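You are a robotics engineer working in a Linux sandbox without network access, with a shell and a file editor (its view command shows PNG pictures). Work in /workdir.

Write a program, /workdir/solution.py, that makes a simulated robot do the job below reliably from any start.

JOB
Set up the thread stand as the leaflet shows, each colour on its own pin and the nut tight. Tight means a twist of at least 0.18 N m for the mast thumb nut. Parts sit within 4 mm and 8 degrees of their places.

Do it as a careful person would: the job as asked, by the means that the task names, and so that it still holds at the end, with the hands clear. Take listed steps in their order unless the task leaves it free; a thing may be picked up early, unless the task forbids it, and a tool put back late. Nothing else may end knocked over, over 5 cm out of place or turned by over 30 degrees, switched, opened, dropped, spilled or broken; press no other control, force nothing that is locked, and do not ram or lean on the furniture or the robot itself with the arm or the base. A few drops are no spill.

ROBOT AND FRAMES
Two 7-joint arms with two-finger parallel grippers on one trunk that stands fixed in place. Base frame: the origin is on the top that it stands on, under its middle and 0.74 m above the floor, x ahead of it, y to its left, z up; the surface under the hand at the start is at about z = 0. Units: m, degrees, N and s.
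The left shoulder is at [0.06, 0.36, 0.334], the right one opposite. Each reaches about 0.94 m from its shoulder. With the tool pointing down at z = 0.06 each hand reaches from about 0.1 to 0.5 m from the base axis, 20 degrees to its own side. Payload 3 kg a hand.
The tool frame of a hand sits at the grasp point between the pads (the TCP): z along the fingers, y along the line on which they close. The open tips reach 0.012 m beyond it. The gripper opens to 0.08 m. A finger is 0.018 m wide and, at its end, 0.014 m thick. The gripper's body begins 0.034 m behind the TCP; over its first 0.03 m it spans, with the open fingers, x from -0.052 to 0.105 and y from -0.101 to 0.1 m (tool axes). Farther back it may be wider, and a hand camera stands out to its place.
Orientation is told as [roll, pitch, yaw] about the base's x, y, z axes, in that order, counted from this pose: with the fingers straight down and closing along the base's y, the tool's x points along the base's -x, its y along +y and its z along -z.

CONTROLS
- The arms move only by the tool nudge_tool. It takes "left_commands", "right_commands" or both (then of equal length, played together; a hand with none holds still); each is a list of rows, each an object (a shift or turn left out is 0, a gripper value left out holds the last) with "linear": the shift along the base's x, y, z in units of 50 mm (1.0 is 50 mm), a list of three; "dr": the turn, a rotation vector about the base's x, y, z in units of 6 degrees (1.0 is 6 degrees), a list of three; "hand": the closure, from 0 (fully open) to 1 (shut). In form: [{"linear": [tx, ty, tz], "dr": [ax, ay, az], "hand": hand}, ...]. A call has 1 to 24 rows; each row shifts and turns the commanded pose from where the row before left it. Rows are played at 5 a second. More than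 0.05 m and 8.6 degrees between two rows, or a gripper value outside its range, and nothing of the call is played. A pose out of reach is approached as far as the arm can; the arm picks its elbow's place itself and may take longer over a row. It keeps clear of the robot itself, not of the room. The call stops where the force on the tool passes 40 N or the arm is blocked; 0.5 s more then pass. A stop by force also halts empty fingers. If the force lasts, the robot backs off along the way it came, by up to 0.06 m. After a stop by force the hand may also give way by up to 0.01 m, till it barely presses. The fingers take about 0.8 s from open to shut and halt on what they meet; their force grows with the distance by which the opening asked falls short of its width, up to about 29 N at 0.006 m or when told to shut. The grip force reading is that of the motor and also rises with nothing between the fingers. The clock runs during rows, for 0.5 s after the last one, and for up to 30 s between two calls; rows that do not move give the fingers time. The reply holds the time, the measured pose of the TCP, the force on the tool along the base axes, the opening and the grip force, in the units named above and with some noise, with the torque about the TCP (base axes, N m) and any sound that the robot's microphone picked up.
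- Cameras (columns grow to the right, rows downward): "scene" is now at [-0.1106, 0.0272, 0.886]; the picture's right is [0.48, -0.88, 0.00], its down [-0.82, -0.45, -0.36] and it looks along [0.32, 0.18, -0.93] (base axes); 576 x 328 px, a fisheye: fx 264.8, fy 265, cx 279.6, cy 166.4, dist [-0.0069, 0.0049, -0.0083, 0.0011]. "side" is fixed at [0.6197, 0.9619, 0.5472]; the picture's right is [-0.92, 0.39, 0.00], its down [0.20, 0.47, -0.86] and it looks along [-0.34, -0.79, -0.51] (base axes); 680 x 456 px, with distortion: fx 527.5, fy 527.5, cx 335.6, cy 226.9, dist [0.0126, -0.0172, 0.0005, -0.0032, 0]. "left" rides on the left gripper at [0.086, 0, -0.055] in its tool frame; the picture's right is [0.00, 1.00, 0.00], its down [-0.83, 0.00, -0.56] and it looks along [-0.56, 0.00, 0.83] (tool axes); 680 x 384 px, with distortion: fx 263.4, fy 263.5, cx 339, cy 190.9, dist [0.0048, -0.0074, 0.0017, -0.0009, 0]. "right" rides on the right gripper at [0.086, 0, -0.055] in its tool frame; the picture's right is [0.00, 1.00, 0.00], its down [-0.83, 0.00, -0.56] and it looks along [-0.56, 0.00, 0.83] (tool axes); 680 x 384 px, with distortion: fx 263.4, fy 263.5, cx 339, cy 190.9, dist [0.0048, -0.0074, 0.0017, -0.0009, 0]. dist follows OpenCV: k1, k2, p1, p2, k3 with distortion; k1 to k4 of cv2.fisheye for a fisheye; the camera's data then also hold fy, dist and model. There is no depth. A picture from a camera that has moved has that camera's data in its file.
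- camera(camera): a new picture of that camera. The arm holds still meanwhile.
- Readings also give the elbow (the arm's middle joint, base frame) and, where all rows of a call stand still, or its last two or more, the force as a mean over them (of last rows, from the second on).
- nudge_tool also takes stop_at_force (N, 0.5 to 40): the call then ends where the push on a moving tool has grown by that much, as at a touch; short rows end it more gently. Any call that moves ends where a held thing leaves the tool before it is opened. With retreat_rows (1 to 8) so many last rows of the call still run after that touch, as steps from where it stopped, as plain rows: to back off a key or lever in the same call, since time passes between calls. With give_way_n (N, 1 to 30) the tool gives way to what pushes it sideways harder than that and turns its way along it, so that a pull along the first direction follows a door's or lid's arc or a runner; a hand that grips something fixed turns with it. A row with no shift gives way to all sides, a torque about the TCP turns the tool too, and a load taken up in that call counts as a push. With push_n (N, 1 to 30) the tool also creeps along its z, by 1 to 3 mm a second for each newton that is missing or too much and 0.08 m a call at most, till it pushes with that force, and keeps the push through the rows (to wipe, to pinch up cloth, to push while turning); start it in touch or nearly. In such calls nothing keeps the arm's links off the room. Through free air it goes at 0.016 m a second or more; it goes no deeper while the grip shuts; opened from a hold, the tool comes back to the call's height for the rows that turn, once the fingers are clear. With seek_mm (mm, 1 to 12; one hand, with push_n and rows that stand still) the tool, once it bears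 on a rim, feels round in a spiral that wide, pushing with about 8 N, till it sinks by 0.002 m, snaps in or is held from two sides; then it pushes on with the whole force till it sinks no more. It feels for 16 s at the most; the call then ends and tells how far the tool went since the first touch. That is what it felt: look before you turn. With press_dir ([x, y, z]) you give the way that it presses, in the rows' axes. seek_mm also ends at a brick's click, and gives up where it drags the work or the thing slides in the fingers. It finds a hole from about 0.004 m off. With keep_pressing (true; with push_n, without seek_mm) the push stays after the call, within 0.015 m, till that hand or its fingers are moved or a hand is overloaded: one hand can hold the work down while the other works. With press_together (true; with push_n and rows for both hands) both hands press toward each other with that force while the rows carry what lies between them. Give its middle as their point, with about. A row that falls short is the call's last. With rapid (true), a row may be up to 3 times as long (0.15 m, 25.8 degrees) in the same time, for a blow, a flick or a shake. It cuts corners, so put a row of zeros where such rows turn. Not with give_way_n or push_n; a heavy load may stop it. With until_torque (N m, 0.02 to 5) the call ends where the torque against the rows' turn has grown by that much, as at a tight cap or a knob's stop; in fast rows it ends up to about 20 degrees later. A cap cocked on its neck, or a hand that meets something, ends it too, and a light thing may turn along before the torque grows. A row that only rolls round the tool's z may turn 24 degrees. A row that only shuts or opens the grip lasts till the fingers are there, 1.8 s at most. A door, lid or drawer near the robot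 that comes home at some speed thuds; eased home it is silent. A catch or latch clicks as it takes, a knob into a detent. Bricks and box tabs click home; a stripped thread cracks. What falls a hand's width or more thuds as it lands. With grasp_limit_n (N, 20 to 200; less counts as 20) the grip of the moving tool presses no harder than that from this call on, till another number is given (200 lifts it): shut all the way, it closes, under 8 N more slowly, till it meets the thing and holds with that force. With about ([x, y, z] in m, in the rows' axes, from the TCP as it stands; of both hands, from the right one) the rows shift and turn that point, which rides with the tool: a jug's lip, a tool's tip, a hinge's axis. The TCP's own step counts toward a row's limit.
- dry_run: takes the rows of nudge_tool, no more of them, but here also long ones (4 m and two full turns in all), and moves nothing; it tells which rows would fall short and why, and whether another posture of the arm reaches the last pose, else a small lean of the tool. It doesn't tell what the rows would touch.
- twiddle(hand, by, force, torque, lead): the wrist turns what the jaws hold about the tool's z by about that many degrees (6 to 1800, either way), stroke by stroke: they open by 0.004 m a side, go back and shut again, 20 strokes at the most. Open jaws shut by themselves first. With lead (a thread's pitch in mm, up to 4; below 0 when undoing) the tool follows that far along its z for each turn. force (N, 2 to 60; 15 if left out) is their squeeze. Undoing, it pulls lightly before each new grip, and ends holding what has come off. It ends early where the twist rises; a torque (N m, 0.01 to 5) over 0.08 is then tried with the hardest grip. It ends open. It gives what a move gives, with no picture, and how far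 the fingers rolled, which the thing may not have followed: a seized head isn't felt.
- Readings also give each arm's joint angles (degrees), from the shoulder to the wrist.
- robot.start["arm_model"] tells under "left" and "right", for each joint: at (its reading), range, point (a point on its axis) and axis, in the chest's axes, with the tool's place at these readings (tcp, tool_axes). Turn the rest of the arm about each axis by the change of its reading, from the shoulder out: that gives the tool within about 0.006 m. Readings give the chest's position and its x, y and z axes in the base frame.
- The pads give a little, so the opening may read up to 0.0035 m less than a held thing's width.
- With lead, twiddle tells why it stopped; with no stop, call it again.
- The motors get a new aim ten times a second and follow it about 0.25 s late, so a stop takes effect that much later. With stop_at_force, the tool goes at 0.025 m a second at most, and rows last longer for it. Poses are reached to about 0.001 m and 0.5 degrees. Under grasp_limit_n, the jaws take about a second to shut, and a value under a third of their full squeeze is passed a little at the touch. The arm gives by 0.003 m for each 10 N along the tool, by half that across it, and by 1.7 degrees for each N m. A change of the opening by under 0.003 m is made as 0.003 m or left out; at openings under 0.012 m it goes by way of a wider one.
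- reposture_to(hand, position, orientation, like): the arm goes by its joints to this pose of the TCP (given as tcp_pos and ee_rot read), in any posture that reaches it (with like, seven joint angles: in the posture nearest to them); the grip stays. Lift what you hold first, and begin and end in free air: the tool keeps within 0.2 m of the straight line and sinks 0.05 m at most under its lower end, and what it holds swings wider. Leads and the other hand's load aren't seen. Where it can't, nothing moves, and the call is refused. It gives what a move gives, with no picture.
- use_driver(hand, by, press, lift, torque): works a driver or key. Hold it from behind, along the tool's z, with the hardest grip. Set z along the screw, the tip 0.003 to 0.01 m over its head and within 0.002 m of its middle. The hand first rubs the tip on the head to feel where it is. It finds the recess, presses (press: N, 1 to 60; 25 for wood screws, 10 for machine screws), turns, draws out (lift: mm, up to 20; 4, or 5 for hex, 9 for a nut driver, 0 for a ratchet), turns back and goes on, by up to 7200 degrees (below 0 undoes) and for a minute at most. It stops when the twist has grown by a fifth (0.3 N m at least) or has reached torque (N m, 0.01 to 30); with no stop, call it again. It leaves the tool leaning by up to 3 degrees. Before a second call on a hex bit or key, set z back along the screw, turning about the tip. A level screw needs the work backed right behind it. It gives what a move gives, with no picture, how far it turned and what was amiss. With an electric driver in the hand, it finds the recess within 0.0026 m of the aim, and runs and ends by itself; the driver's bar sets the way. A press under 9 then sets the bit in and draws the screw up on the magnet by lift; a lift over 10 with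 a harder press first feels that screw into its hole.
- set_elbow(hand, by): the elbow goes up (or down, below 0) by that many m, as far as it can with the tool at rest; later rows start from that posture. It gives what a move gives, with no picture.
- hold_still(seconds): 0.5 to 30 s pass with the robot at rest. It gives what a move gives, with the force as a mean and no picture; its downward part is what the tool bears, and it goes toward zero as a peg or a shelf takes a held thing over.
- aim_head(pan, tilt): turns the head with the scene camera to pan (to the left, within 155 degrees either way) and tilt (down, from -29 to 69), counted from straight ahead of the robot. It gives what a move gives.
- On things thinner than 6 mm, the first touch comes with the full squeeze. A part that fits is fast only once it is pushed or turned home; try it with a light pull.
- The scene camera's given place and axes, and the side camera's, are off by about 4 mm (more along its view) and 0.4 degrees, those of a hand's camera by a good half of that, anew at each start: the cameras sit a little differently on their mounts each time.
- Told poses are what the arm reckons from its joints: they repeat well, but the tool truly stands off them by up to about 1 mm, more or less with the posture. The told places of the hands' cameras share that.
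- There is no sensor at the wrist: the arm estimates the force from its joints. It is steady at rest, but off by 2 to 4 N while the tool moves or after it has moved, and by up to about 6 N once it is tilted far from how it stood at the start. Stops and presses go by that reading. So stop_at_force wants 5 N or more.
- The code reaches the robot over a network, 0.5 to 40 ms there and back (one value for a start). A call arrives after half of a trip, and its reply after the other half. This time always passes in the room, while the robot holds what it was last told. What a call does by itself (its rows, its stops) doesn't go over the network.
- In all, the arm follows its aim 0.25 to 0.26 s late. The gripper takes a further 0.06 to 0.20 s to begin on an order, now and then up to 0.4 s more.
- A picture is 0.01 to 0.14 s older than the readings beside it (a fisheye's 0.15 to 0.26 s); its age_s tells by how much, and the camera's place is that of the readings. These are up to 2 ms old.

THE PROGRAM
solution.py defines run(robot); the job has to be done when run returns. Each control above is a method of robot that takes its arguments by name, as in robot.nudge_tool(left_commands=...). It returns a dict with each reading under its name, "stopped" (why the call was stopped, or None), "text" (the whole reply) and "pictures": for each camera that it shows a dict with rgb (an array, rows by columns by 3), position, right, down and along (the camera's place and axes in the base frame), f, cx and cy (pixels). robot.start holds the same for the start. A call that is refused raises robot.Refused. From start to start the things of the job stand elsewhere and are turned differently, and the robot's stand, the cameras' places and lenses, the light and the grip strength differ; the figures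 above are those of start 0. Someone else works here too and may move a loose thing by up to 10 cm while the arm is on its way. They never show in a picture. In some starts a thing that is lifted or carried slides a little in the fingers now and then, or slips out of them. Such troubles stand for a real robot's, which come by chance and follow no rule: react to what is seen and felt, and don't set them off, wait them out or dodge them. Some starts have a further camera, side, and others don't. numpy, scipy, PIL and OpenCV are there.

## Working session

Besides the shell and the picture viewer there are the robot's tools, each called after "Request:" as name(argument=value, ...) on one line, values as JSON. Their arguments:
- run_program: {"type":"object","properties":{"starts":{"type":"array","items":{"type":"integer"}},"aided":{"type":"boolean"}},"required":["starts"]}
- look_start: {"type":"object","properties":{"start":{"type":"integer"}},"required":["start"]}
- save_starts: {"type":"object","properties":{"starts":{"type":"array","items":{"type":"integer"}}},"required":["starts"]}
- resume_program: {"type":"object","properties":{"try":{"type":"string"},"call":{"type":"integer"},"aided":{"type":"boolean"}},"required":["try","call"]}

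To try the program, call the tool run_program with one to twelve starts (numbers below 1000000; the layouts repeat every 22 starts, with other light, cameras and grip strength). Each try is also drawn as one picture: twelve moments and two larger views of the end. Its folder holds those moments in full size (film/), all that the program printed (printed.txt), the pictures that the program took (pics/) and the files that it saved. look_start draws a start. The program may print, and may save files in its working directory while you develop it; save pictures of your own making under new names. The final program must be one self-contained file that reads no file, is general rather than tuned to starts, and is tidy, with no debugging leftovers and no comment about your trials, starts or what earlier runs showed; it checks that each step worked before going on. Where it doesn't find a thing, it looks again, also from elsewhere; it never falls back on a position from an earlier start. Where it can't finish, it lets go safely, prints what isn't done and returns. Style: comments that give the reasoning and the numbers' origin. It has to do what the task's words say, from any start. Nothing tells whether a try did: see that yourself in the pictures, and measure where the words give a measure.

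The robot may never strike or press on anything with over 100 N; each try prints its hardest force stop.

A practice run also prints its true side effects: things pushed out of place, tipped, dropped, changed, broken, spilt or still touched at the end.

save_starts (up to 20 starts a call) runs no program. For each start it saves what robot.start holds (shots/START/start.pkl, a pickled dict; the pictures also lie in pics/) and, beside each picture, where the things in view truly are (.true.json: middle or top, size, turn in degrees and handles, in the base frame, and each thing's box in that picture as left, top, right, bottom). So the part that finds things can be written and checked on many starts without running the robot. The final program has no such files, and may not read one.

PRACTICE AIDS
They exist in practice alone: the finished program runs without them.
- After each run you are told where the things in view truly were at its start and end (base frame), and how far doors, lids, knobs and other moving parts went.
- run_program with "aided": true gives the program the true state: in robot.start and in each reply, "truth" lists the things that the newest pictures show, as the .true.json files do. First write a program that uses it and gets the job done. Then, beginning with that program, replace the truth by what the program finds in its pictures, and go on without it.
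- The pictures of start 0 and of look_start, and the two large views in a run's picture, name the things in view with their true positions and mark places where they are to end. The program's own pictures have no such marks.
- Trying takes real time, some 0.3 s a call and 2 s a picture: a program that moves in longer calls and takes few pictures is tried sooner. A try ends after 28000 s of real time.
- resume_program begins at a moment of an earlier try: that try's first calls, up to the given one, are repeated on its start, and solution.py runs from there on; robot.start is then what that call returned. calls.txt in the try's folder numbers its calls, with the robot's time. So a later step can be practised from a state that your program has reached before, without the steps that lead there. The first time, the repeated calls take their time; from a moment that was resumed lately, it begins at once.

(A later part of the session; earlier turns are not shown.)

Request:
run_program(starts=[22,23,24,25,26,27,28,29,30,31], aided=true)

```text
start 22: the program ran to its end; ended at 3261 s after 1794 calls; force stops 0; side effects: none; picture: runs/053_start22/film.png
truly, at the start (base frame, m): thread stand base middle [0.348, 0.154, 0.045], turned -88.0 degrees; cone pad middle [0.229, -0.007, 0.013], turned 28.0 degrees; cone holder middle [0.42, -0.01, 0.033], turned -90.0 degrees; overlock cone middle [0.345, 0.332, 0.067], turned -94.0 degrees; cone pad middle [0.253, -0.1, 0.013], turned -90.0 degrees; cone holder middle [0.415, -0.09, 0.033], turned -90.0 degrees; overlock cone middle [0.296, 0.424, 0.067], turned 9.0 degrees; cone pad middle [0.138, -0.19, 0.005], turned -128.0 degrees; cone holder middle [0.466, -0.197, 0.033], turned -143.0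 degrees; overlock cone middle [0.252, 0.338, 0.067], turned -94.0 degrees; cone pad middle [0.34, -0.012, 0.013], turned -90.0 degrees; cone holder middle [0.485, -0.06, 0.033], turned -90.0 degrees; overlock cone middle [0.402, 0.424, 0.067], turned -72.0 degrees; square mast middle [0.483, -0.145, 0.118], turned -90.0 degrees; thread guide arm middle [0.321, 0.522, 0.018], turned -4.0 degrees; thread guide arm middle [0.324, 0.572, 0.018], turned -4.0 degrees
truly, at the end (base frame, m): thread stand base middle [0.348, 0.154, 0.045], turned -89.0 degrees; cone pad middle [0.292, 0.095, 0.019], turned 32.0 degrees; cone holder middle [0.288, 0.21, 0.049], turned -69.0 degrees; overlock cone middle [0.404, 0.216, 0.083], turned -103.0 degrees; cone pad middle [0.404, 0.214, 0.019], turned 74.0 degrees; cone holder middle [0.408, 0.097, 0.049], turned -99.0 degrees; overlock cone middle [0.411, 0.098, 0.083], turned -65.0 degrees; cone holder middle [0.405, 0.214, 0.049], turned -91.0 degrees; overlock cone middle [0.289, 0.211, 0.083], turned 118.0 degrees; cone pad middle [0.288, 0.21, 0.019], turned -67.0 degrees; cone holder middle [0.291, 0.094, 0.049], turned -98.0 degrees; overlock cone middle [0.29, 0.095, 0.083], turned 139.0 degrees; square mast middle [0.37, 0.062, 0.055], turned 174.0 degrees; thread guide arm middle [0.363, -0.003, 0.077], turned 174.0 degrees; thread guide arm middle [0.361, -0.028, 0.087], turned 84.0 degrees; arm spacer middle [0.363, -0.014, 0.08], turned 152.0 degrees
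[ 195.3   39 c118 p31] LETGO pad rel base [-60.  55. 154.]
[ 298.7   59 c161 p39] LETGO pad rel base [ 57.  60. 153.]
[ 474.3   70 c250 p55] LETGO holder rel base [-59.  56. 172.]
[ 953.2  114 c484 p96] LETGO cone rel base [ 57.  59. 207.]
[1124.6  130 c569 p109] LETGO guide arm rel base [ 56. 123. 273.]
[1603.6  190 c796 p149] LETGO nut rel base [ -0.   0. 265.]
[3226.0 1225 c1730 p468] Stopping: the tries are used up.

start 23: the program ran to its end; ended at 2534 s after 1374 calls; force stops 0; side effects: none; picture: runs/053_start23/film.png
truly, at the start (base frame, m): thread stand base middle [0.355, 0.05, 0.045], turned -90.0 degrees; cone pad middle [0.181, -0.103, 0.005], turned -123.0 degrees; cone holder middle [0.42, -0.11, 0.033], turned -90.0 degrees; overlock cone middle [0.463, 0.315, 0.067], turned 6.0 degrees; cone pad middle [0.341, -0.293, 0.013], turned -30.0 degrees; cone holder middle [0.404, -0.207, 0.033], turned -142.0 degrees; overlock cone middle [0.183, 0.302, 0.059], turned -6.0 degrees; cone pad middle [0.181, -0.28, 0.005], turned 57.0 degrees; cone holder middle [0.415, -0.285, 0.033], turned -90.0 degrees; overlock cone middle [0.26, 0.238, 0.067], turned -92.0 degrees; cone pad middle [0.321, -0.14, 0.013], turned 153.0 degrees; cone holder middle [0.485, -0.102, 0.033], turned -111.0 degrees; overlock cone middle [0.374, 0.231, 0.067], turned -3.0 degrees; square mast middle [0.483, -0.245, 0.118], turned -90.0 degrees; thread guide arm middle [0.323, 0.424, 0.018], turned -2.0 degrees; thread guide arm middle [0.324, 0.474, 0.018], turned -2.0 degrees
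truly, at the end (base frame, m): thread stand base middle [0.355, 0.05, 0.045], turned -90.0 degrees; cone pad middle [0.297, -0.008, 0.019], turned -101.0 degrees; cone holder middle [0.297, -0.009, 0.049], turned -70.0 degrees; overlock cone middle [0.413, 0.109, 0.083], turned -33.0 degrees; cone pad middle [0.413, -0.009, 0.019], turned -167.0 degrees; cone holder middle [0.297, 0.108, 0.049], turned -101.0 degrees; overlock cone middle [0.413, -0.008, 0.083], turned -26.0 degrees; cone pad middle [0.413, 0.107, 0.019], turned -15.0 degrees; cone holder middle [0.414, -0.008, 0.049], turned -39.0 degrees; overlock cone middle [0.297, 0.108, 0.083], turned -122.0 degrees; cone pad middle [0.297, 0.107, 0.019], turned 172.0 degrees; cone holder middle [0.413, 0.108, 0.049], turned -101.0 degrees; overlock cone middle [0.296, -0.007, 0.083], turned -103.0 degrees; square mast middle [0.355, 0.05, 0.124], turned -45.0 degrees; thread guide arm middle [0.355, 0.05, 0.218], turned -134.0 degrees; thread guide arm middle [0.355, 0.05, 0.194], turned -45.0 degrees
[ 376.4   77 c195 p45] LETGO pad rel base [ 108. -157.  218.]
[ 600.5  127 c318 p80] LETGO pad rel base [ 28. -57. 152.]
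[ 818.9  142 c431 p105] LETGO holder rel base [ 35.  77. 171.]
[1325.3  201 c674 p150] LETGO guide arm rel base [ -1.  -0. 264.]
[1366.9  204 c694 p153] LETGO spacer rel base [ -17. -267.  168.]
[1599.7  218 c809 p174] LETGO nut rel base [ 28. -28. 263.]
[2498.7  702 c1325 p351] Stopping: the tries are used up.

start 24: the program ran to its end; ended at 550 s after 264 calls; force stops 0; side effects: none; picture: runs/053_start24/film.png
truly, at the start (base frame, m): thread stand base middle [0.355, -0.05, 0.045], turned -90.0 degrees; cone pad middle [0.253, -0.212, 0.013], turned -90.0 degrees; cone holder middle [0.479, -0.395, 0.033], turned 156.0 degrees; overlock cone middle [0.446, 0.107, 0.067], turned 6.0 degrees; cone pad middle [0.232, -0.3, 0.013], turned 135.0 degrees; cone holder middle [0.415, -0.29, 0.033], turned -90.0 degrees; overlock cone middle [0.185, 0.22, 0.059], turned 143.0 degrees; cone pad middle [0.222, -0.39, 0.013], turned 88.0 degrees; cone holder middle [0.387, -0.358, 0.033], turned 87.0 degrees; overlock cone middle [0.246, 0.126, 0.067], turned -11.0 degrees; cone pad middle [0.339, -0.243, 0.013], turned -3.0 degrees; cone holder middle [0.469, -0.195, 0.033], turned -162.0 degrees; overlock cone middle [0.383, 0.193, 0.067], turned 89.0 degrees; square mast middle [0.483, -0.345, 0.118], turned -90.0 degrees; thread guide arm middle [0.32, 0.31, 0.018], turned 0.0 degrees; thread guide arm middle [0.32, 0.36, 0.018], turned 0.0 degrees
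truly, at the end (base frame, m): thread stand base middle [0.355, -0.05, 0.045], turned -90.0 degrees; cone pad middle [0.298, 0.008, 0.019], turned -94.0 degrees; cone holder middle [0.479, -0.395, 0.033], turned 156.0 degrees; overlock cone middle [0.446, 0.107, 0.067], turned 6.0 degrees; cone pad middle [0.232, -0.3, 0.013], turned 135.0 degrees; cone holder middle [0.415, -0.29, 0.033], turned -90.0 degrees; overlock cone middle [0.185, 0.22, 0.059], turned 143.0 degrees; cone pad middle [0.222, -0.39, 0.013], turned 88.0 degrees; cone holder middle [0.387, -0.358, 0.033], turned 87.0 degrees; overlock cone middle [0.246, 0.126, 0.067], turned -11.0 degrees; cone pad middle [0.368, -0.114, 0.019], turned 173.0 degrees; cone holder middle [0.469, -0.195, 0.033], turned -162.0 degrees; overlock cone middle [0.383, 0.193, 0.067], turned 89.0 degrees; square mast middle [0.483, -0.345, 0.118], turned -90.0 degrees; thread guide arm middle [0.32, 0.31, 0.018], turned 0.0 degrees; thread guide arm middle [0.32, 0.36, 0.018], turned 0.0 degrees
[ 239.7   73 c134 p36] LETGO pad rel base [-29. -58. 150.]
[ 531.7  232 c258 p75] Stopping: the tries are used up.

start 25: the program ran to its end; ended at 1564 s after 824 calls; force stops 0; side effects: none; picture: runs/053_start25/film.png
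truly, at the start (base frame, m): thread stand base middle [0.355, -0.05, 0.045], turned -90.0 degrees; cone pad middle [0.253, -0.212, 0.013], turned -90.0 degrees; cone holder middle [0.42, -0.21, 0.033], turned -90.0 degrees; overlock cone middle [0.376, 0.242, 0.067], turned 177.0 degrees; cone pad middle [0.22, -0.299, 0.013], turned 140.0 degrees; cone holder middle [0.426, -0.331, 0.033], turned -109.0 degrees; overlock cone middle [0.263, 0.218, 0.067], turned -90.0 degrees; cone pad middle [0.212, -0.398, 0.012], turned 111.0 degrees; cone holder middle [0.437, -0.403, 0.033], turned 147.0 degrees; overlock cone middle [0.117, 0.118, 0.059], turned 107.0 degrees; cone pad middle [0.34, -0.212, 0.013], turned -90.0 degrees; cone holder middle [0.485, -0.26, 0.033], turned -90.0 degrees; overlock cone middle [0.45, 0.109, 0.067], turned 61.0 degrees; square mast middle [0.483, -0.345, 0.118], turned -90.0 degrees; thread guide arm middle [0.32, 0.31, 0.018], turned 0.0 degrees; thread guide arm middle [0.32, 0.36, 0.018], turned 0.0 degrees
truly, at the end (base frame, m): thread stand base middle [0.355, -0.05, 0.045], turned -90.0 degrees; cone pad middle [0.297, -0.108, 0.019], turned -49.0 degrees; cone holder middle [0.414, -0.108, 0.049], turned -17.0 degrees; overlock cone middle [0.532, -0.13, 0.057], turned -70.0 degrees; cone pad middle [0.413, 0.008, 0.019], turned 89.0 degrees; cone holder middle [0.297, -0.108, 0.049], turned -148.0 degrees; overlock cone middle [0.263, 0.218, 0.067], turned -90.0 degrees; cone pad middle [0.414, -0.108, 0.019], turned 28.0 degrees; cone holder middle [0.413, 0.009, 0.049], turned 88.0 degrees; overlock cone middle [0.117, 0.118, 0.059], turned 107.0 degrees; cone pad middle [0.297, 0.008, 0.019], turned -38.0 degrees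; cone holder middle [0.297, 0.008, 0.049], turned -46.0 degrees; overlock cone middle [0.297, -0.108, 0.083], turned -39.0 degrees; square mast middle [0.355, -0.05, 0.124], turned -45.0 degrees; thread guide arm middle [0.32, 0.31, 0.018], turned 0.0 degrees; thread guide arm middle [0.32, 0.36, 0.018], turned 0.0 degrees
[ 195.7   53 c117 p31] LETGO pad rel base [-58.  58. 153.]
[ 399.5   94 c204 p46] LETGO pad rel base [ 58.  57. 108.]
[ 503.1  101 c249 p54] LETGO holder rel base [ 22. -44. 176.]
[ 717.5  133 c348 p72] LETGO holder rel base [-59. -58. 127.]
[ 766.3  136 c374 p75] LETGO holder rel base [ 34.  39. 172.]
[1226.6  176 c612 p113] LETGO mast rel base [ -0.  -0. 199.]
[1357.9  215 c669 p124] LETGO cone rel base [ 73.  32. 206.]
[1529.1  812 c784 p166] Stopping: a cone was not found.

start 26: the program ran to its end; ended at 1582 s after 846 calls; force stops 0; side effects: none; picture: runs/053_start26/film.png
truly, at the start (base frame, m): thread stand base middle [0.417, 0.143, 0.045], turned -91.0 degrees; cone pad middle [0.22, -0.001, 0.013], turned 4.0 degrees; cone holder middle [0.42, -0.01, 0.033], turned -90.0 degrees; overlock cone middle [0.345, 0.338, 0.067], turned -91.0 degrees; cone pad middle [0.343, -0.095, 0.013], turned -79.0 degrees; cone holder middle [0.415, -0.09, 0.033], turned -90.0 degrees; overlock cone middle [0.271, 0.444, 0.067], turned 114.0 degrees; cone pad middle [0.148, -0.191, 0.005], turned -31.0 degrees; cone holder middle [0.45, -0.193, 0.033], turned 158.0 degrees; overlock cone middle [0.251, 0.34, 0.067], turned -91.0 degrees; cone pad middle [0.34, -0.012, 0.013], turned -90.0 degrees; cone holder middle [0.485, -0.06, 0.033], turned -90.0 degrees; overlock cone middle [0.38, 0.428, 0.067], turned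 -27.0 degrees; square mast middle [0.483, -0.145, 0.118], turned -90.0 degrees; thread guide arm middle [0.312, 0.527, 0.018], turned -1.0 degrees; thread guide arm middle [0.313, 0.577, 0.018], turned -1.0 degrees
truly, at the end (base frame, m): thread stand base middle [0.416, 0.142, 0.045], turned -92.0 degrees; cone pad middle [0.475, 0.198, 0.019], turned -7.0 degrees; cone holder middle [0.36, 0.201, 0.049], turned -71.0 degrees; overlock cone middle [0.345, 0.338, 0.067], turned -91.0 degrees; cone pad middle [0.357, 0.085, 0.019], turned -74.0 degrees; cone holder middle [0.472, 0.082, 0.049], turned 56.0 degrees; overlock cone middle [0.271, 0.444, 0.067], turned 114.0 degrees; cone pad middle [0.471, 0.082, 0.019], turned -10.0 degrees; cone holder middle [0.357, 0.085, 0.049], turned -163.0 degrees; overlock cone middle [0.251, 0.34, 0.067], turned -91.0 degrees; cone pad middle [0.36, 0.201, 0.019], turned -79.0 degrees; cone holder middle [0.475, 0.198, 0.049], turned -155.0 degrees; overlock cone middle [0.38, 0.428, 0.067], turned -27.0 degrees; square mast middle [0.416, 0.142, 0.124], turned -47.0 degrees; thread guide arm middle [0.312, 0.527, 0.018], turned -1.0 degrees; thread guide arm middle [0.313, 0.577, 0.018], turned -1.0 degrees
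[ 417.0   82 c212 p47] LETGO pad rel base [ 57. -59. 153.]
[ 523.9   88 c267 p57] LETGO holder rel base [-57.  59. 172.]
[ 652.4   94 c336 p68] LETGO holder rel base [-58. -57. 174.]
[1013.9  138 c509 p98] LETGO holder rel base [ 35. -39. 185.]
[1243.8  165 c626 p116] LETGO mast rel base [  0.   1. 259.]
[1547.3 2183 c807 p177] Stopping: a mast was not found.

start 27: the program ran to its end; ended at 1714 s after 891 calls; force stops 0; side effects: none; picture: runs/053_start27/film.png
truly, at the start (base frame, m): thread stand base middle [0.355, 0.05, 0.045], turned -90.0 degrees; cone pad middle [0.253, -0.112, 0.013], turned -90.0 degrees; cone holder middle [0.42, -0.11, 0.033], turned -90.0 degrees; overlock cone middle [0.357, 0.222, 0.067], turned -90.0 degrees; cone pad middle [0.253, -0.2, 0.013], turned -90.0 degrees; cone holder middle [0.411, -0.21, 0.033], turned 127.0 degrees; overlock cone middle [0.237, 0.321, 0.067], turned 175.0 degrees; cone pad middle [0.14, -0.221, 0.005], turned -167.0 degrees; cone holder middle [0.461, -0.291, 0.033], turned 86.0 degrees; overlock cone middle [0.273, 0.236, 0.067], turned 163.0 degrees; cone pad middle [0.34, -0.112, 0.013], turned -90.0 degrees; cone holder middle [0.485, -0.16, 0.033], turned -90.0 degrees; overlock cone middle [0.357, 0.318, 0.067], turned -90.0 degrees; square mast middle [0.483, -0.245, 0.118], turned -90.0 degrees; thread guide arm middle [0.32, 0.41, 0.018], turned 0.0 degrees; thread guide arm middle [0.32, 0.46, 0.018], turned 0.0 degrees
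truly, at the end (base frame, m): thread stand base middle [0.355, 0.05, 0.045], turned -90.0 degrees; cone pad middle [0.297, -0.008, 0.019], turned -80.0 degrees; cone holder middle [0.413, 0.108, 0.049], turned -70.0 degrees; overlock cone middle [0.413, 0.108, 0.083], turned -111.0 degrees; cone pad middle [0.412, 0.109, 0.019], turned -40.0 degrees; cone holder middle [0.297, 0.107, 0.049], turned 125.0 degrees; overlock cone middle [0.413, -0.009, 0.083], turned 114.0 degrees; cone pad middle [0.413, -0.008, 0.019], turned -85.0 degrees; cone holder middle [0.413, -0.008, 0.049], turned -94.0 degrees; overlock cone middle [0.297, 0.107, 0.083], turned 147.0 degrees; cone pad middle [0.297, 0.107, 0.019], turned -51.0 degrees; cone holder middle [0.296, -0.008, 0.049], turned -50.0 degrees; overlock cone middle [0.518, 0.115, 0.026], turned -160.0 degrees; square mast middle [0.355, 0.05, 0.124], turned -45.0 degrees; thread guide arm middle [0.32, 0.41, 0.018], turned 0.0 degrees; thread guide arm middle [0.32, 0.46, 0.018], turned 0.0 degrees
[ 587.5   92 c300 p65] LETGO holder rel base [  42. -295.  282.]
[1370.1  284 c673 p107] LETGO cone rel base [ 90. 146. 255.]
[1708.6 1040 c790 p126] Stopping: the tries are used up.

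start 28: the simulator could not run this start; take another

start 29: the program ran to its end; ended at 1720 s after 935 calls; force stops 0; side effects: none; picture: runs/053_start29/film.png
truly, at the start (base frame, m): thread stand base middle [0.384, -0.145, 0.045], turned -88.0 degrees; cone pad middle [0.253, -0.312, 0.013], turned -90.0 degrees; cone holder middle [0.42, -0.31, 0.033], turned -90.0 degrees; overlock cone middle [0.455, 0.098, 0.067], turned 127.0 degrees; cone pad middle [0.253, -0.4, 0.013], turned -90.0 degrees; cone holder middle [0.415, -0.39, 0.033], turned -90.0 degrees; overlock cone middle [0.145, 0.149, 0.059], turned -105.0 degrees; cone pad middle [0.157, -0.465, 0.005], turned 135.0 degrees; cone holder middle [0.474, -0.509, 0.033], turned -89.0 degrees; overlock cone middle [0.138, 0.022, 0.059], turned -169.0 degrees; cone pad middle [0.34, -0.312, 0.013], turned -90.0 degrees; cone holder middle [0.485, -0.36, 0.033], turned -90.0 degrees; overlock cone middle [0.357, 0.118, 0.067], turned -90.0 degrees; square mast middle [0.483, -0.445, 0.118], turned -90.0 degrees; thread guide arm middle [0.32, 0.21, 0.018], turned 0.0 degrees; thread guide arm middle [0.32, 0.26, 0.018], turned 0.0 degrees
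truly, at the end (base frame, m): thread stand base middle [0.384, -0.145, 0.045], turned -88.0 degrees; cone pad middle [0.328, -0.204, 0.019], turned -58.0 degrees; cone holder middle [0.324, -0.089, 0.049], turned -48.0 degrees; overlock cone middle [0.441, -0.085, 0.083], turned 109.0 degrees; cone pad middle [0.44, -0.085, 0.019], turned -8.0 degrees; cone holder middle [0.445, -0.2, 0.049], turned -100.0 degrees; overlock cone middle [0.444, -0.201, 0.083], turned -103.0 degrees; cone pad middle [0.443, -0.201, 0.019], turned 176.0 degrees; cone holder middle [0.44, -0.085, 0.049], turned -37.0 degrees; overlock cone middle [0.324, -0.089, 0.083], turned -46.0 degrees; cone pad middle [0.324, -0.088, 0.019], turned -31.0 degrees; cone holder middle [0.328, -0.205, 0.049], turned 142.0 degrees; overlock cone middle [0.328, -0.204, 0.083], turned -178.0 degrees; square mast middle [0.385, -0.145, 0.124], turned -43.0 degrees; thread guide arm middle [0.385, -0.145, 0.193], turned -43.0 degrees; thread guide arm middle [0.32, 0.26, 0.018], turned 0.0 degrees
[ 396.7   88 c199 p45] LETGO pad rel base [-22. -41. 251.]
[ 615.1   99 c314 p68] LETGO holder rel base [  33. -245.  179.]
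[ 981.1  162 c504 p109] LETGO holder rel base [ 60. -56. 127.]
[1398.8  226 c707 p148] LETGO spacer rel base [-27. -30. 264.]
[1709.6  310 c894 p187] Stopping: the tries are used up.

start 30: the simulator could not run this start; take another

start 31: the program ran to its end; ended at 1576 s after 826 calls; force stops 0; side effects: none; picture: runs/053_start31/film.png
truly, at the start (base frame, m): thread stand base middle [0.369, 0.149, 0.045], turned -91.0 degrees; cone pad middle [0.253, -0.012, 0.013], turned -90.0 degrees; cone holder middle [0.42, -0.01, 0.033], turned -90.0 degrees; overlock cone middle [0.375, 0.306, 0.067], turned 4.0 degrees; cone pad middle [0.253, -0.1, 0.013], turned -90.0 degrees; cone holder middle [0.415, -0.09, 0.033], turned -90.0 degrees; overlock cone middle [0.222, 0.422, 0.067], turned -17.0 degrees; cone pad middle [0.148, -0.217, 0.005], turned -91.0 degrees; cone holder middle [0.415, -0.185, 0.033], turned -90.0 degrees; overlock cone middle [0.276, 0.321, 0.067], turned -1.0 degrees; cone pad middle [0.34, -0.012, 0.013], turned -90.0 degrees; cone holder middle [0.335, -0.104, 0.033], turned -160.0 degrees; overlock cone middle [0.472, 0.363, 0.067], turned 48.0 degrees; square mast middle [0.483, -0.145, 0.118], turned -90.0 degrees; thread guide arm middle [0.325, 0.509, 0.018], turned -1.0 degrees; thread guide arm middle [0.326, 0.559, 0.018], turned -1.0 degrees
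truly, at the end (base frame, m): thread stand base middle [0.369, 0.149, 0.045], turned -91.0 degrees; cone pad middle [0.309, 0.092, 0.019], turned -91.0 degrees; cone holder middle [0.428, 0.205, 0.049], turned -81.0 degrees; overlock cone middle [0.429, 0.206, 0.083], turned -10.0 degrees; cone pad middle [0.429, 0.206, 0.019], turned -113.0 degrees; cone holder middle [0.313, 0.209, 0.049], turned -71.0 degrees; overlock cone middle [0.429, 0.088, 0.083], turned -137.0 degrees; cone pad middle [0.426, 0.09, 0.019], turned -33.0 degrees; cone holder middle [0.426, 0.089, 0.049], turned -51.0 degrees; overlock cone middle [0.312, 0.209, 0.083], turned 109.0 degrees; cone pad middle [0.313, 0.208, 0.019], turned -121.0 degrees; cone holder middle [0.31, 0.092, 0.049], turned -149.0 degrees; overlock cone middle [0.311, 0.091, 0.083], turned -92.0 degrees; square mast middle [0.369, 0.149, 0.124], turned -46.0 degrees; thread guide arm middle [0.369, 0.149, 0.217], turned 44.0 degrees; thread guide arm middle [0.369, 0.149, 0.193], turned -45.0 degrees
[ 287.8   75 c149 p38] LETGO pad rel base [-59. -56. 153.]
[ 755.8  120 c376 p80] LETGO cone rel base [-60. -56. 207.]
[1151.2  154 c574 p118] LETGO nut rel base [ -0.  -0. 264.]
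[1562.5  313 c789 p172] Stopping: the tries are used up.
```

```bash
cd /workdir/dev; f(){ echo "== $1"; awk -v t=$2 '{s=$0; sub(/^\[ */,"",s); split(s,a," "); if (a[1]+0>=t) print}' ../runs/053_start$1/log.txt | grep -E "FIND|PLAN|>>>|SITS|TOOK|MOVED|THREAD" | cut -c1-175 | head -$3; }; f 24 239 16; f 22 1603 22; f 31 1151 14; f 23 1599 14; f 29 1398 10; f 27 1370 10; f 26 1243 6; f 25 1357 6
```

```text
== 24
[ 239.7   73 c134 p36] >>> LETGO pad rel base [-29. -58. 150.]
[ 247.0   73 c138 p36] >>> It may have fallen into place: the pad has slipped out of the fingers.
[ 248.1   73 c140 p37] SITS False [37] pad [ 297.1 -110.5   23.2] tilt 0.0 yaw 0.1 s0.07 off [ 0.6 -1.7  6.7] ERR [-70.9   3.5   9.2] tt 180 ty 173.0
[ 255.3   73 c145 p39] SITS False [37, 38, 39] pad [ 297.3 -107.2   85.3] tilt 0.6 yaw -0.1 s0.14 off [ 0.8  1.6 69.5] ERR [-70.8   6.8  71.3] tt 180 ty 173.0
[ 255.3   73 c145 p39] >>> Once more: the pad for white is not home.
[ 273.8   74 c159 p42] FIND ['pad [ 220.7 -389.9    8. ] tilt 0.0 yaw 0.1 s0.97', 'pad [ 231.1 -302.1    8.7] tilt 0.0 yaw 0.0 s0.97', 'pad [ 366.7 -114.1   14.3] tilt 0.0 yaw
[ 273.8   86 c159 p42] >>> Once more: no way is found to take a pad.
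[ 296.5   86 c168 p45] FIND ['pad [ 220.7 -389.9    8. ] tilt 0.0 yaw 0.1 s0.97', 'pad [ 231.1 -302.1    8.7] tilt 0.0 yaw 0.0 s0.97', 'pad [ 367.1 -114.4   13.6] tilt 0.0 yaw
[ 296.5  100 c168 p45] >>> Once more: no way is found to take a pad.
[ 321.3  101 c177 p48] FIND ['pad [ 220.7 -389.9    8. ] tilt 0.0 yaw 0.1 s0.97', 'pad [ 231.1 -302.1    8.7] tilt 0.0 yaw 0.0 s0.97', 'pad [ 366.9 -114.4   13.8] tilt 0.0 yaw
[ 321.3  113 c177 p48] >>> Once more: no way is found to take a pad.
[ 344.6  114 c186 p51] FIND ['pad [ 220.7 -389.9    8. ] tilt 0.0 yaw 0.1 s0.97', 'pad [ 231.1 -302.1    8.7] tilt 0.0 yaw 0.0 s0.97', 'pad [ 367.  -114.5   13.7] tilt 0.0 yaw
[ 344.6  127 c186 p51] >>> Once more: no way is found to take a pad.
[ 368.3  127 c195 p54] FIND ['pad [ 220.7 -389.9    8. ] tilt 0.0 yaw 0.1 s0.97', 'pad [ 231.1 -302.1    8.7] tilt 0.0 yaw 0.0 s0.97', 'pad [ 366.8 -114.4   13.8] tilt 0.0 yaw
[ 368.3  141 c195 p54] >>> Once more: no way is found to take a pad.
[ 392.8  141 c204 p57] FIND ['pad [ 220.7 -389.9    8. ] tilt 0.0 yaw 0.1 s0.97', 'pad [ 231.1 -302.1    8.7] tilt 0.0 yaw 0.0 s0.97', 'pad [ 367.1 -114.4   13.8] tilt 0.0 yaw
== 22
[1603.6  190 c796 p149] >>> LETGO nut rel base [ -0.   0. 265.]
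[1609.5  190 c800 p149] >>> Once more: the nut has slipped out of the fingers.
[1633.3  213 c815 p152] FIND ['nut [277.4 149.1  21.1] tilt 82.4 yaw 177.3 s0.54']
[1633.3  216 c815 p152] >>> Once more: no way is found to take a nut.
[1668.2  243 c824 p155] FIND []
[1737.3  321 c873 p173] FIND ['nut [250.6 154.1  21.4] tilt 84.0 yaw 0.5 s0.57']
[1737.3  330 c873 p173] PLAN right nut [250.6 154.1  21.4] tilt 84.0 yaw 0.5 s0.57 -> STAGE cost 13.5
[1772.8  330 c878 p174] >>> Once more: things have changed round a nut.
[1772.8  354 c878 p174] PLAN right nut [239.4 142.8  43.7] tilt 66.9 yaw 1.8 s0.58 -> STAGE cost 7.0
[1802.2  355 c883 p175] >>> Once more: things have changed round a nut.
[1802.2  386 c883 p175] PLAN right nut [252.9 144.6  24.7] tilt 54.4 yaw 2.0 s0.55 -> STAGE cost 14.9
[1837.8  386 c888 p176] >>> Once more: things have changed round a nut.
[1837.8  409 c888 p176] PLAN right nut [241.4 135.9  44.7] tilt 62.8 yaw 1.8 s0.65 -> STAGE cost 9.2
[1872.9  409 c895 p178] MOVED nut [265.  149.3  15. ] tilt 0.0 yaw 0.0 s0.42 by 40
[1872.9  409 c895 p178] >>> Once more: a nut is not where it was.
[1890.9  427 c910 p181] FIND []
[1943.8  480 c954 p199] FIND ['nut [251.8 149.2  18.9] tilt 93.8 yaw -178.3 s0.64']
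[1943.8  483 c954 p199] >>> Once more: no way is found to take a nut.
[1990.5  503 c967 p202] FIND []
[2049.8  566 c1013 p220] FIND ['nut [266.5 136.3  26. ] tilt 102.7 yaw 2.5 s0.64']
[2049.8  571 c1013 p220] PLAN right nut [266.5 136.3  26. ] tilt 102.7 yaw 2.5 s0.64 -> STAGE cost 16.1
[2085.4  571 c1018 p221] >>> Once more: a nut is not where it was.
== 31
[1151.2  154 c574 p118] >>> LETGO nut rel base [ -0.  -0. 264.]
[1158.5  154 c578 p118] >>> Once more: the nut has slipped out of the fingers.
[1173.9  162 c590 p121] FIND ['nut [291.  154.2  27. ] tilt 85.4 yaw 177.5 s0.61']
[1173.9  164 c590 p121] >>> Once more: no way is found to take a nut.
[1194.5  170 c600 p124] FIND []
[1243.5  209 c649 p142] FIND ['nut [492.3 140.1   0. ] tilt 0.0 yaw 0.1 s0.63']
[1243.5  212 c649 p142] >>> Once more: no way is found to take a nut.
[1304.4  219 c669 p145] FIND ['nut [491.9 140.7   0.5] tilt 0.0 yaw 0.0 s0.80']
[1304.4  223 c669 p145] >>> Once more: no way is found to take a nut.
[1330.5  228 c682 p148] FIND ['nut [492.1 140.8   0.5] tilt 0.0 yaw -0.0 s0.80']
[1330.5  233 c682 p148] >>> Once more: no way is found to take a nut.
[1356.8  238 c696 p151] FIND ['nut [492.1 140.6   0.4] tilt 0.0 yaw -0.0 s0.84']
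[1356.8  242 c696 p151] >>> Once more: no way is found to take a nut.
[1384.1  248 c708 p154] FIND ['nut [491.9 140.7   0.6] tilt 0.0 yaw -0.0 s0.82']
== 23
[1599.7  218 c809 p174] >>> LETGO nut rel base [ 28. -28. 263.]
[1608.8  218 c813 p174] >>> Once more: the nut has slipped out of the fingers.
[1629.9  230 c828 p177] FIND []
[1681.9  270 c874 p195] FIND ['nut [277.7  36.2  22.1] tilt 88.4 yaw -175.0 s0.54']
[1681.9  273 c874 p195] >>> Once more: no way is found to take a nut.
[1731.1  284 c887 p198] FIND ['nut [271.3  46.2  34.9] tilt 120.4 yaw 0.3 s0.56']
[1731.1  319 c887 p198] >>> Once more: no way is found to take a nut.
[1773.2  329 c897 p201] FIND ['nut [269.   64.4  32.2] tilt 116.6 yaw -2.5 s0.53']
[1773.2  366 c897 p201] >>> Once more: no way is found to take a nut.
[1812.9  376 c905 p204] FIND []
[1863.1  408 c952 p222] FIND ['nut [258.2  52.5  18.3] tilt 81.3 yaw -0.5 s0.58']
[1863.1  410 c952 p222] >>> Once more: no way is found to take a nut.
[1909.9  420 c965 p225] FIND []
[1957.2  457 c1010 p243] FIND ['nut [275.3  61.5  22.4] tilt 97.4 yaw -1.4 s0.61']
== 29
[1398.8  226 c707 p148] >>> LETGO spacer rel base [-27. -30. 264.]
[1406.4  226 c711 p148] >>> It may have fallen into place: the spacer has slipped out of the fingers.
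[1407.5  226 c713 p149] SITS False [149] spacer [ 383.7 -145.7  200.5] tilt 2.3 yaw 47.5 s0.41 off [-1.2 -0.2  4.6] 
[1416.1  227 c719 p151] SITS False [149, 150, 151] spacer [ 385.4 -144.5  192.1] tilt 1.2 yaw 47.4 s0.23 off [ 0.9 -0.7 -3.8] 
[1416.1  227 c719 p151] >>> Once more: the spacer is not home.
[1431.8  229 c730 p154] FIND ['spacer [ 363.3 -174.6   14.2] tilt 0.0 yaw -0.0 s0.87']
[1431.8  234 c730 p154] >>> Once more: no way is found to take a spacer.
[1456.6  236 c743 p157] FIND ['spacer [ 363.9 -174.5   14.3] tilt 0.0 yaw -0.0 s0.87']
[1456.6  241 c743 p157] >>> Once more: no way is found to take a spacer.
[1483.5  243 c758 p160] FIND ['spacer [ 363.7 -174.3   14.5] tilt 0.0 yaw -0.1 s0.89']
== 27
[1370.1  284 c673 p107] >>> LETGO cone rel base [ 90. 146. 255.]
[1376.4  284 c677 p107] >>> Once more: the cone has slipped out of the fingers.
[1393.9  353 c688 p110] FIND ['cone [273.2 235.9   7.9] tilt 0.3 yaw -0.2 s0.84', 'cone [237.1 320.9   9. ] tilt 0.1 yaw 0.2 s0.78', 'cone [513.1 172.4  31.7] tilt 95.3 yaw 93
[1393.9  364 c688 p110] PLAN right cone [273.2 235.9   7.9] tilt 0.3 yaw -0.2 s0.84 -> black cone cost 6.3
[1448.1  365 c702 p112] TOOK cone [273.1 234.9  42.4] tilt 0.2 yaw -0.5 s0.88 gap 27.2 lean 0
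[1471.8  366 c715 p114] THREAD True height 1.6 entry 66
[1475.0  366 c718 p115] SITS True [115] cone [296.3 107.7  24.8] tilt 0.1 yaw 0.0 s0.92 off [ 0.2  0.3 -0.1] ERR [-0.7 -1.4  0.8] tt 0 ty 148.0
[1475.0  372 c718 p115] PLAN left cone [237.1 320.9   9. ] tilt 0.1 yaw 0.2 s0.78 -> khaki cone cost 8.2
[1505.5  373 c732 p117] TOOK cone [236.3 321.   72.2] tilt 0.1 yaw 0.4 s0.85 gap 48.3 lean 45
[1530.8  374 c746 p119] THREAD True height 0.3 entry 66
== 26
[1243.8  165 c626 p116] >>> LETGO mast rel base [  0.   1. 259.]
[1250.5  165 c630 p116] >>> Once more: the mast has slipped out of the fingers.
[1277.3  621 c648 p119] FIND []
[1354.0 1088 c698 p137] FIND ['mast [207.  596.2   7.7] tilt 87.9 yaw -77.4 s0.62']
[1354.0 1100 c698 p137] PLAN left mast [207.  596.2   7.7] tilt 87.9 yaw -77.4 s0.62 -> STAGE cost 8.3
[1392.3 1100 c704 p138] >>> Once more: a mast is not where it was.
== 25
[1357.9  215 c669 p124] >>> LETGO cone rel base [ 73.  32. 206.]
[1365.5  215 c673 p124] >>> It may have fallen into place: the cone has slipped out of the fingers.
[1366.6  215 c675 p125] SITS False [125] cone [411.9   7.8   6.5] tilt 4.2 yaw 0.4 s0.17 off [ -0.7   0.4 -19.2] ERR [111.9 112.6 -17.7] tt 0 ty -39.0
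[1375.2  216 c682 p127] SITS False [125, 126, 127] cone [410.8  10.3  20.3] tilt 2.0 yaw -0.0 s0.22 off [-1.8  3.  -4.7] ERR [115.  116.7  -3.7] tt 0 ty -39.0
[1375.2  216 c682 p127] >>> Once more: the green cone is not home.
[1389.0  315 c692 p130] FIND ['cone [116.  117.    0.4] tilt 0.2 yaw -0.5 s0.86', 'cone [262.6 217.2   9.2] tilt 0.1 yaw -0.5 s0.70']
```

```bash
cd /workdir; ls dev dev/src; wc -l dev/src/*.py; ls runs | tail -20
```

```text
dev:
base.py
blind1.py
build.py
chain.py
cover.py
dbg.py
drop.py
ed.py
fake.py
flip_extra.py
key.sh
kin.py
lay
letgo.py
lib.py
lint.py
mc.py
mkres.py
mkres2.py
mkres3.py
mont.py
nutdata.py
nutend.py
nutfit.py
nutfit2.py
nuthunt.py
nutside.py
off0.pkl
offl.py
par.pkl
par2.pkl
room.py
s1.py
s2.py
s3.py
s4.py
shapefit.py
solution_044.py
solution_051.py
src
src_044
src_051
t1.py
t10.py
t11.py
t12.py
t13.py
t14.py
t15.py
t2.py
t20.py
t3.py
t4.py
t5.py
t6.py
t7.py
t8.py
t9.py
tools.py

dev/src:
1_geom.py
2_shapes.py
3_vision.py
4_search.py
5_arm.py
6_room.py
7_grips.py
8_rig.py
9a_watch.py
9b_job.py
   136 dev/src/1_geom.py
   180 dev/src/2_shapes.py
   249 dev/src/3_vision.py
   155 dev/src/4_search.py
   133 dev/src/5_arm.py
   255 dev/src/6_room.py
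   174 dev/src/7_grips.py
   191 dev/src/8_rig.py
   262 dev/src/9a_watch.py
   443 dev/src/9b_job.py
  2178 total
051_start245
051_start246
051_start247
051_start248
051_start249
051_start250
051_start251
051_start252
051_start253
052_start244
053_start22
053_start23
053_start24
053_start25
053_start26
053_start27
053_start28
053_start29
053_start30
053_start31
```

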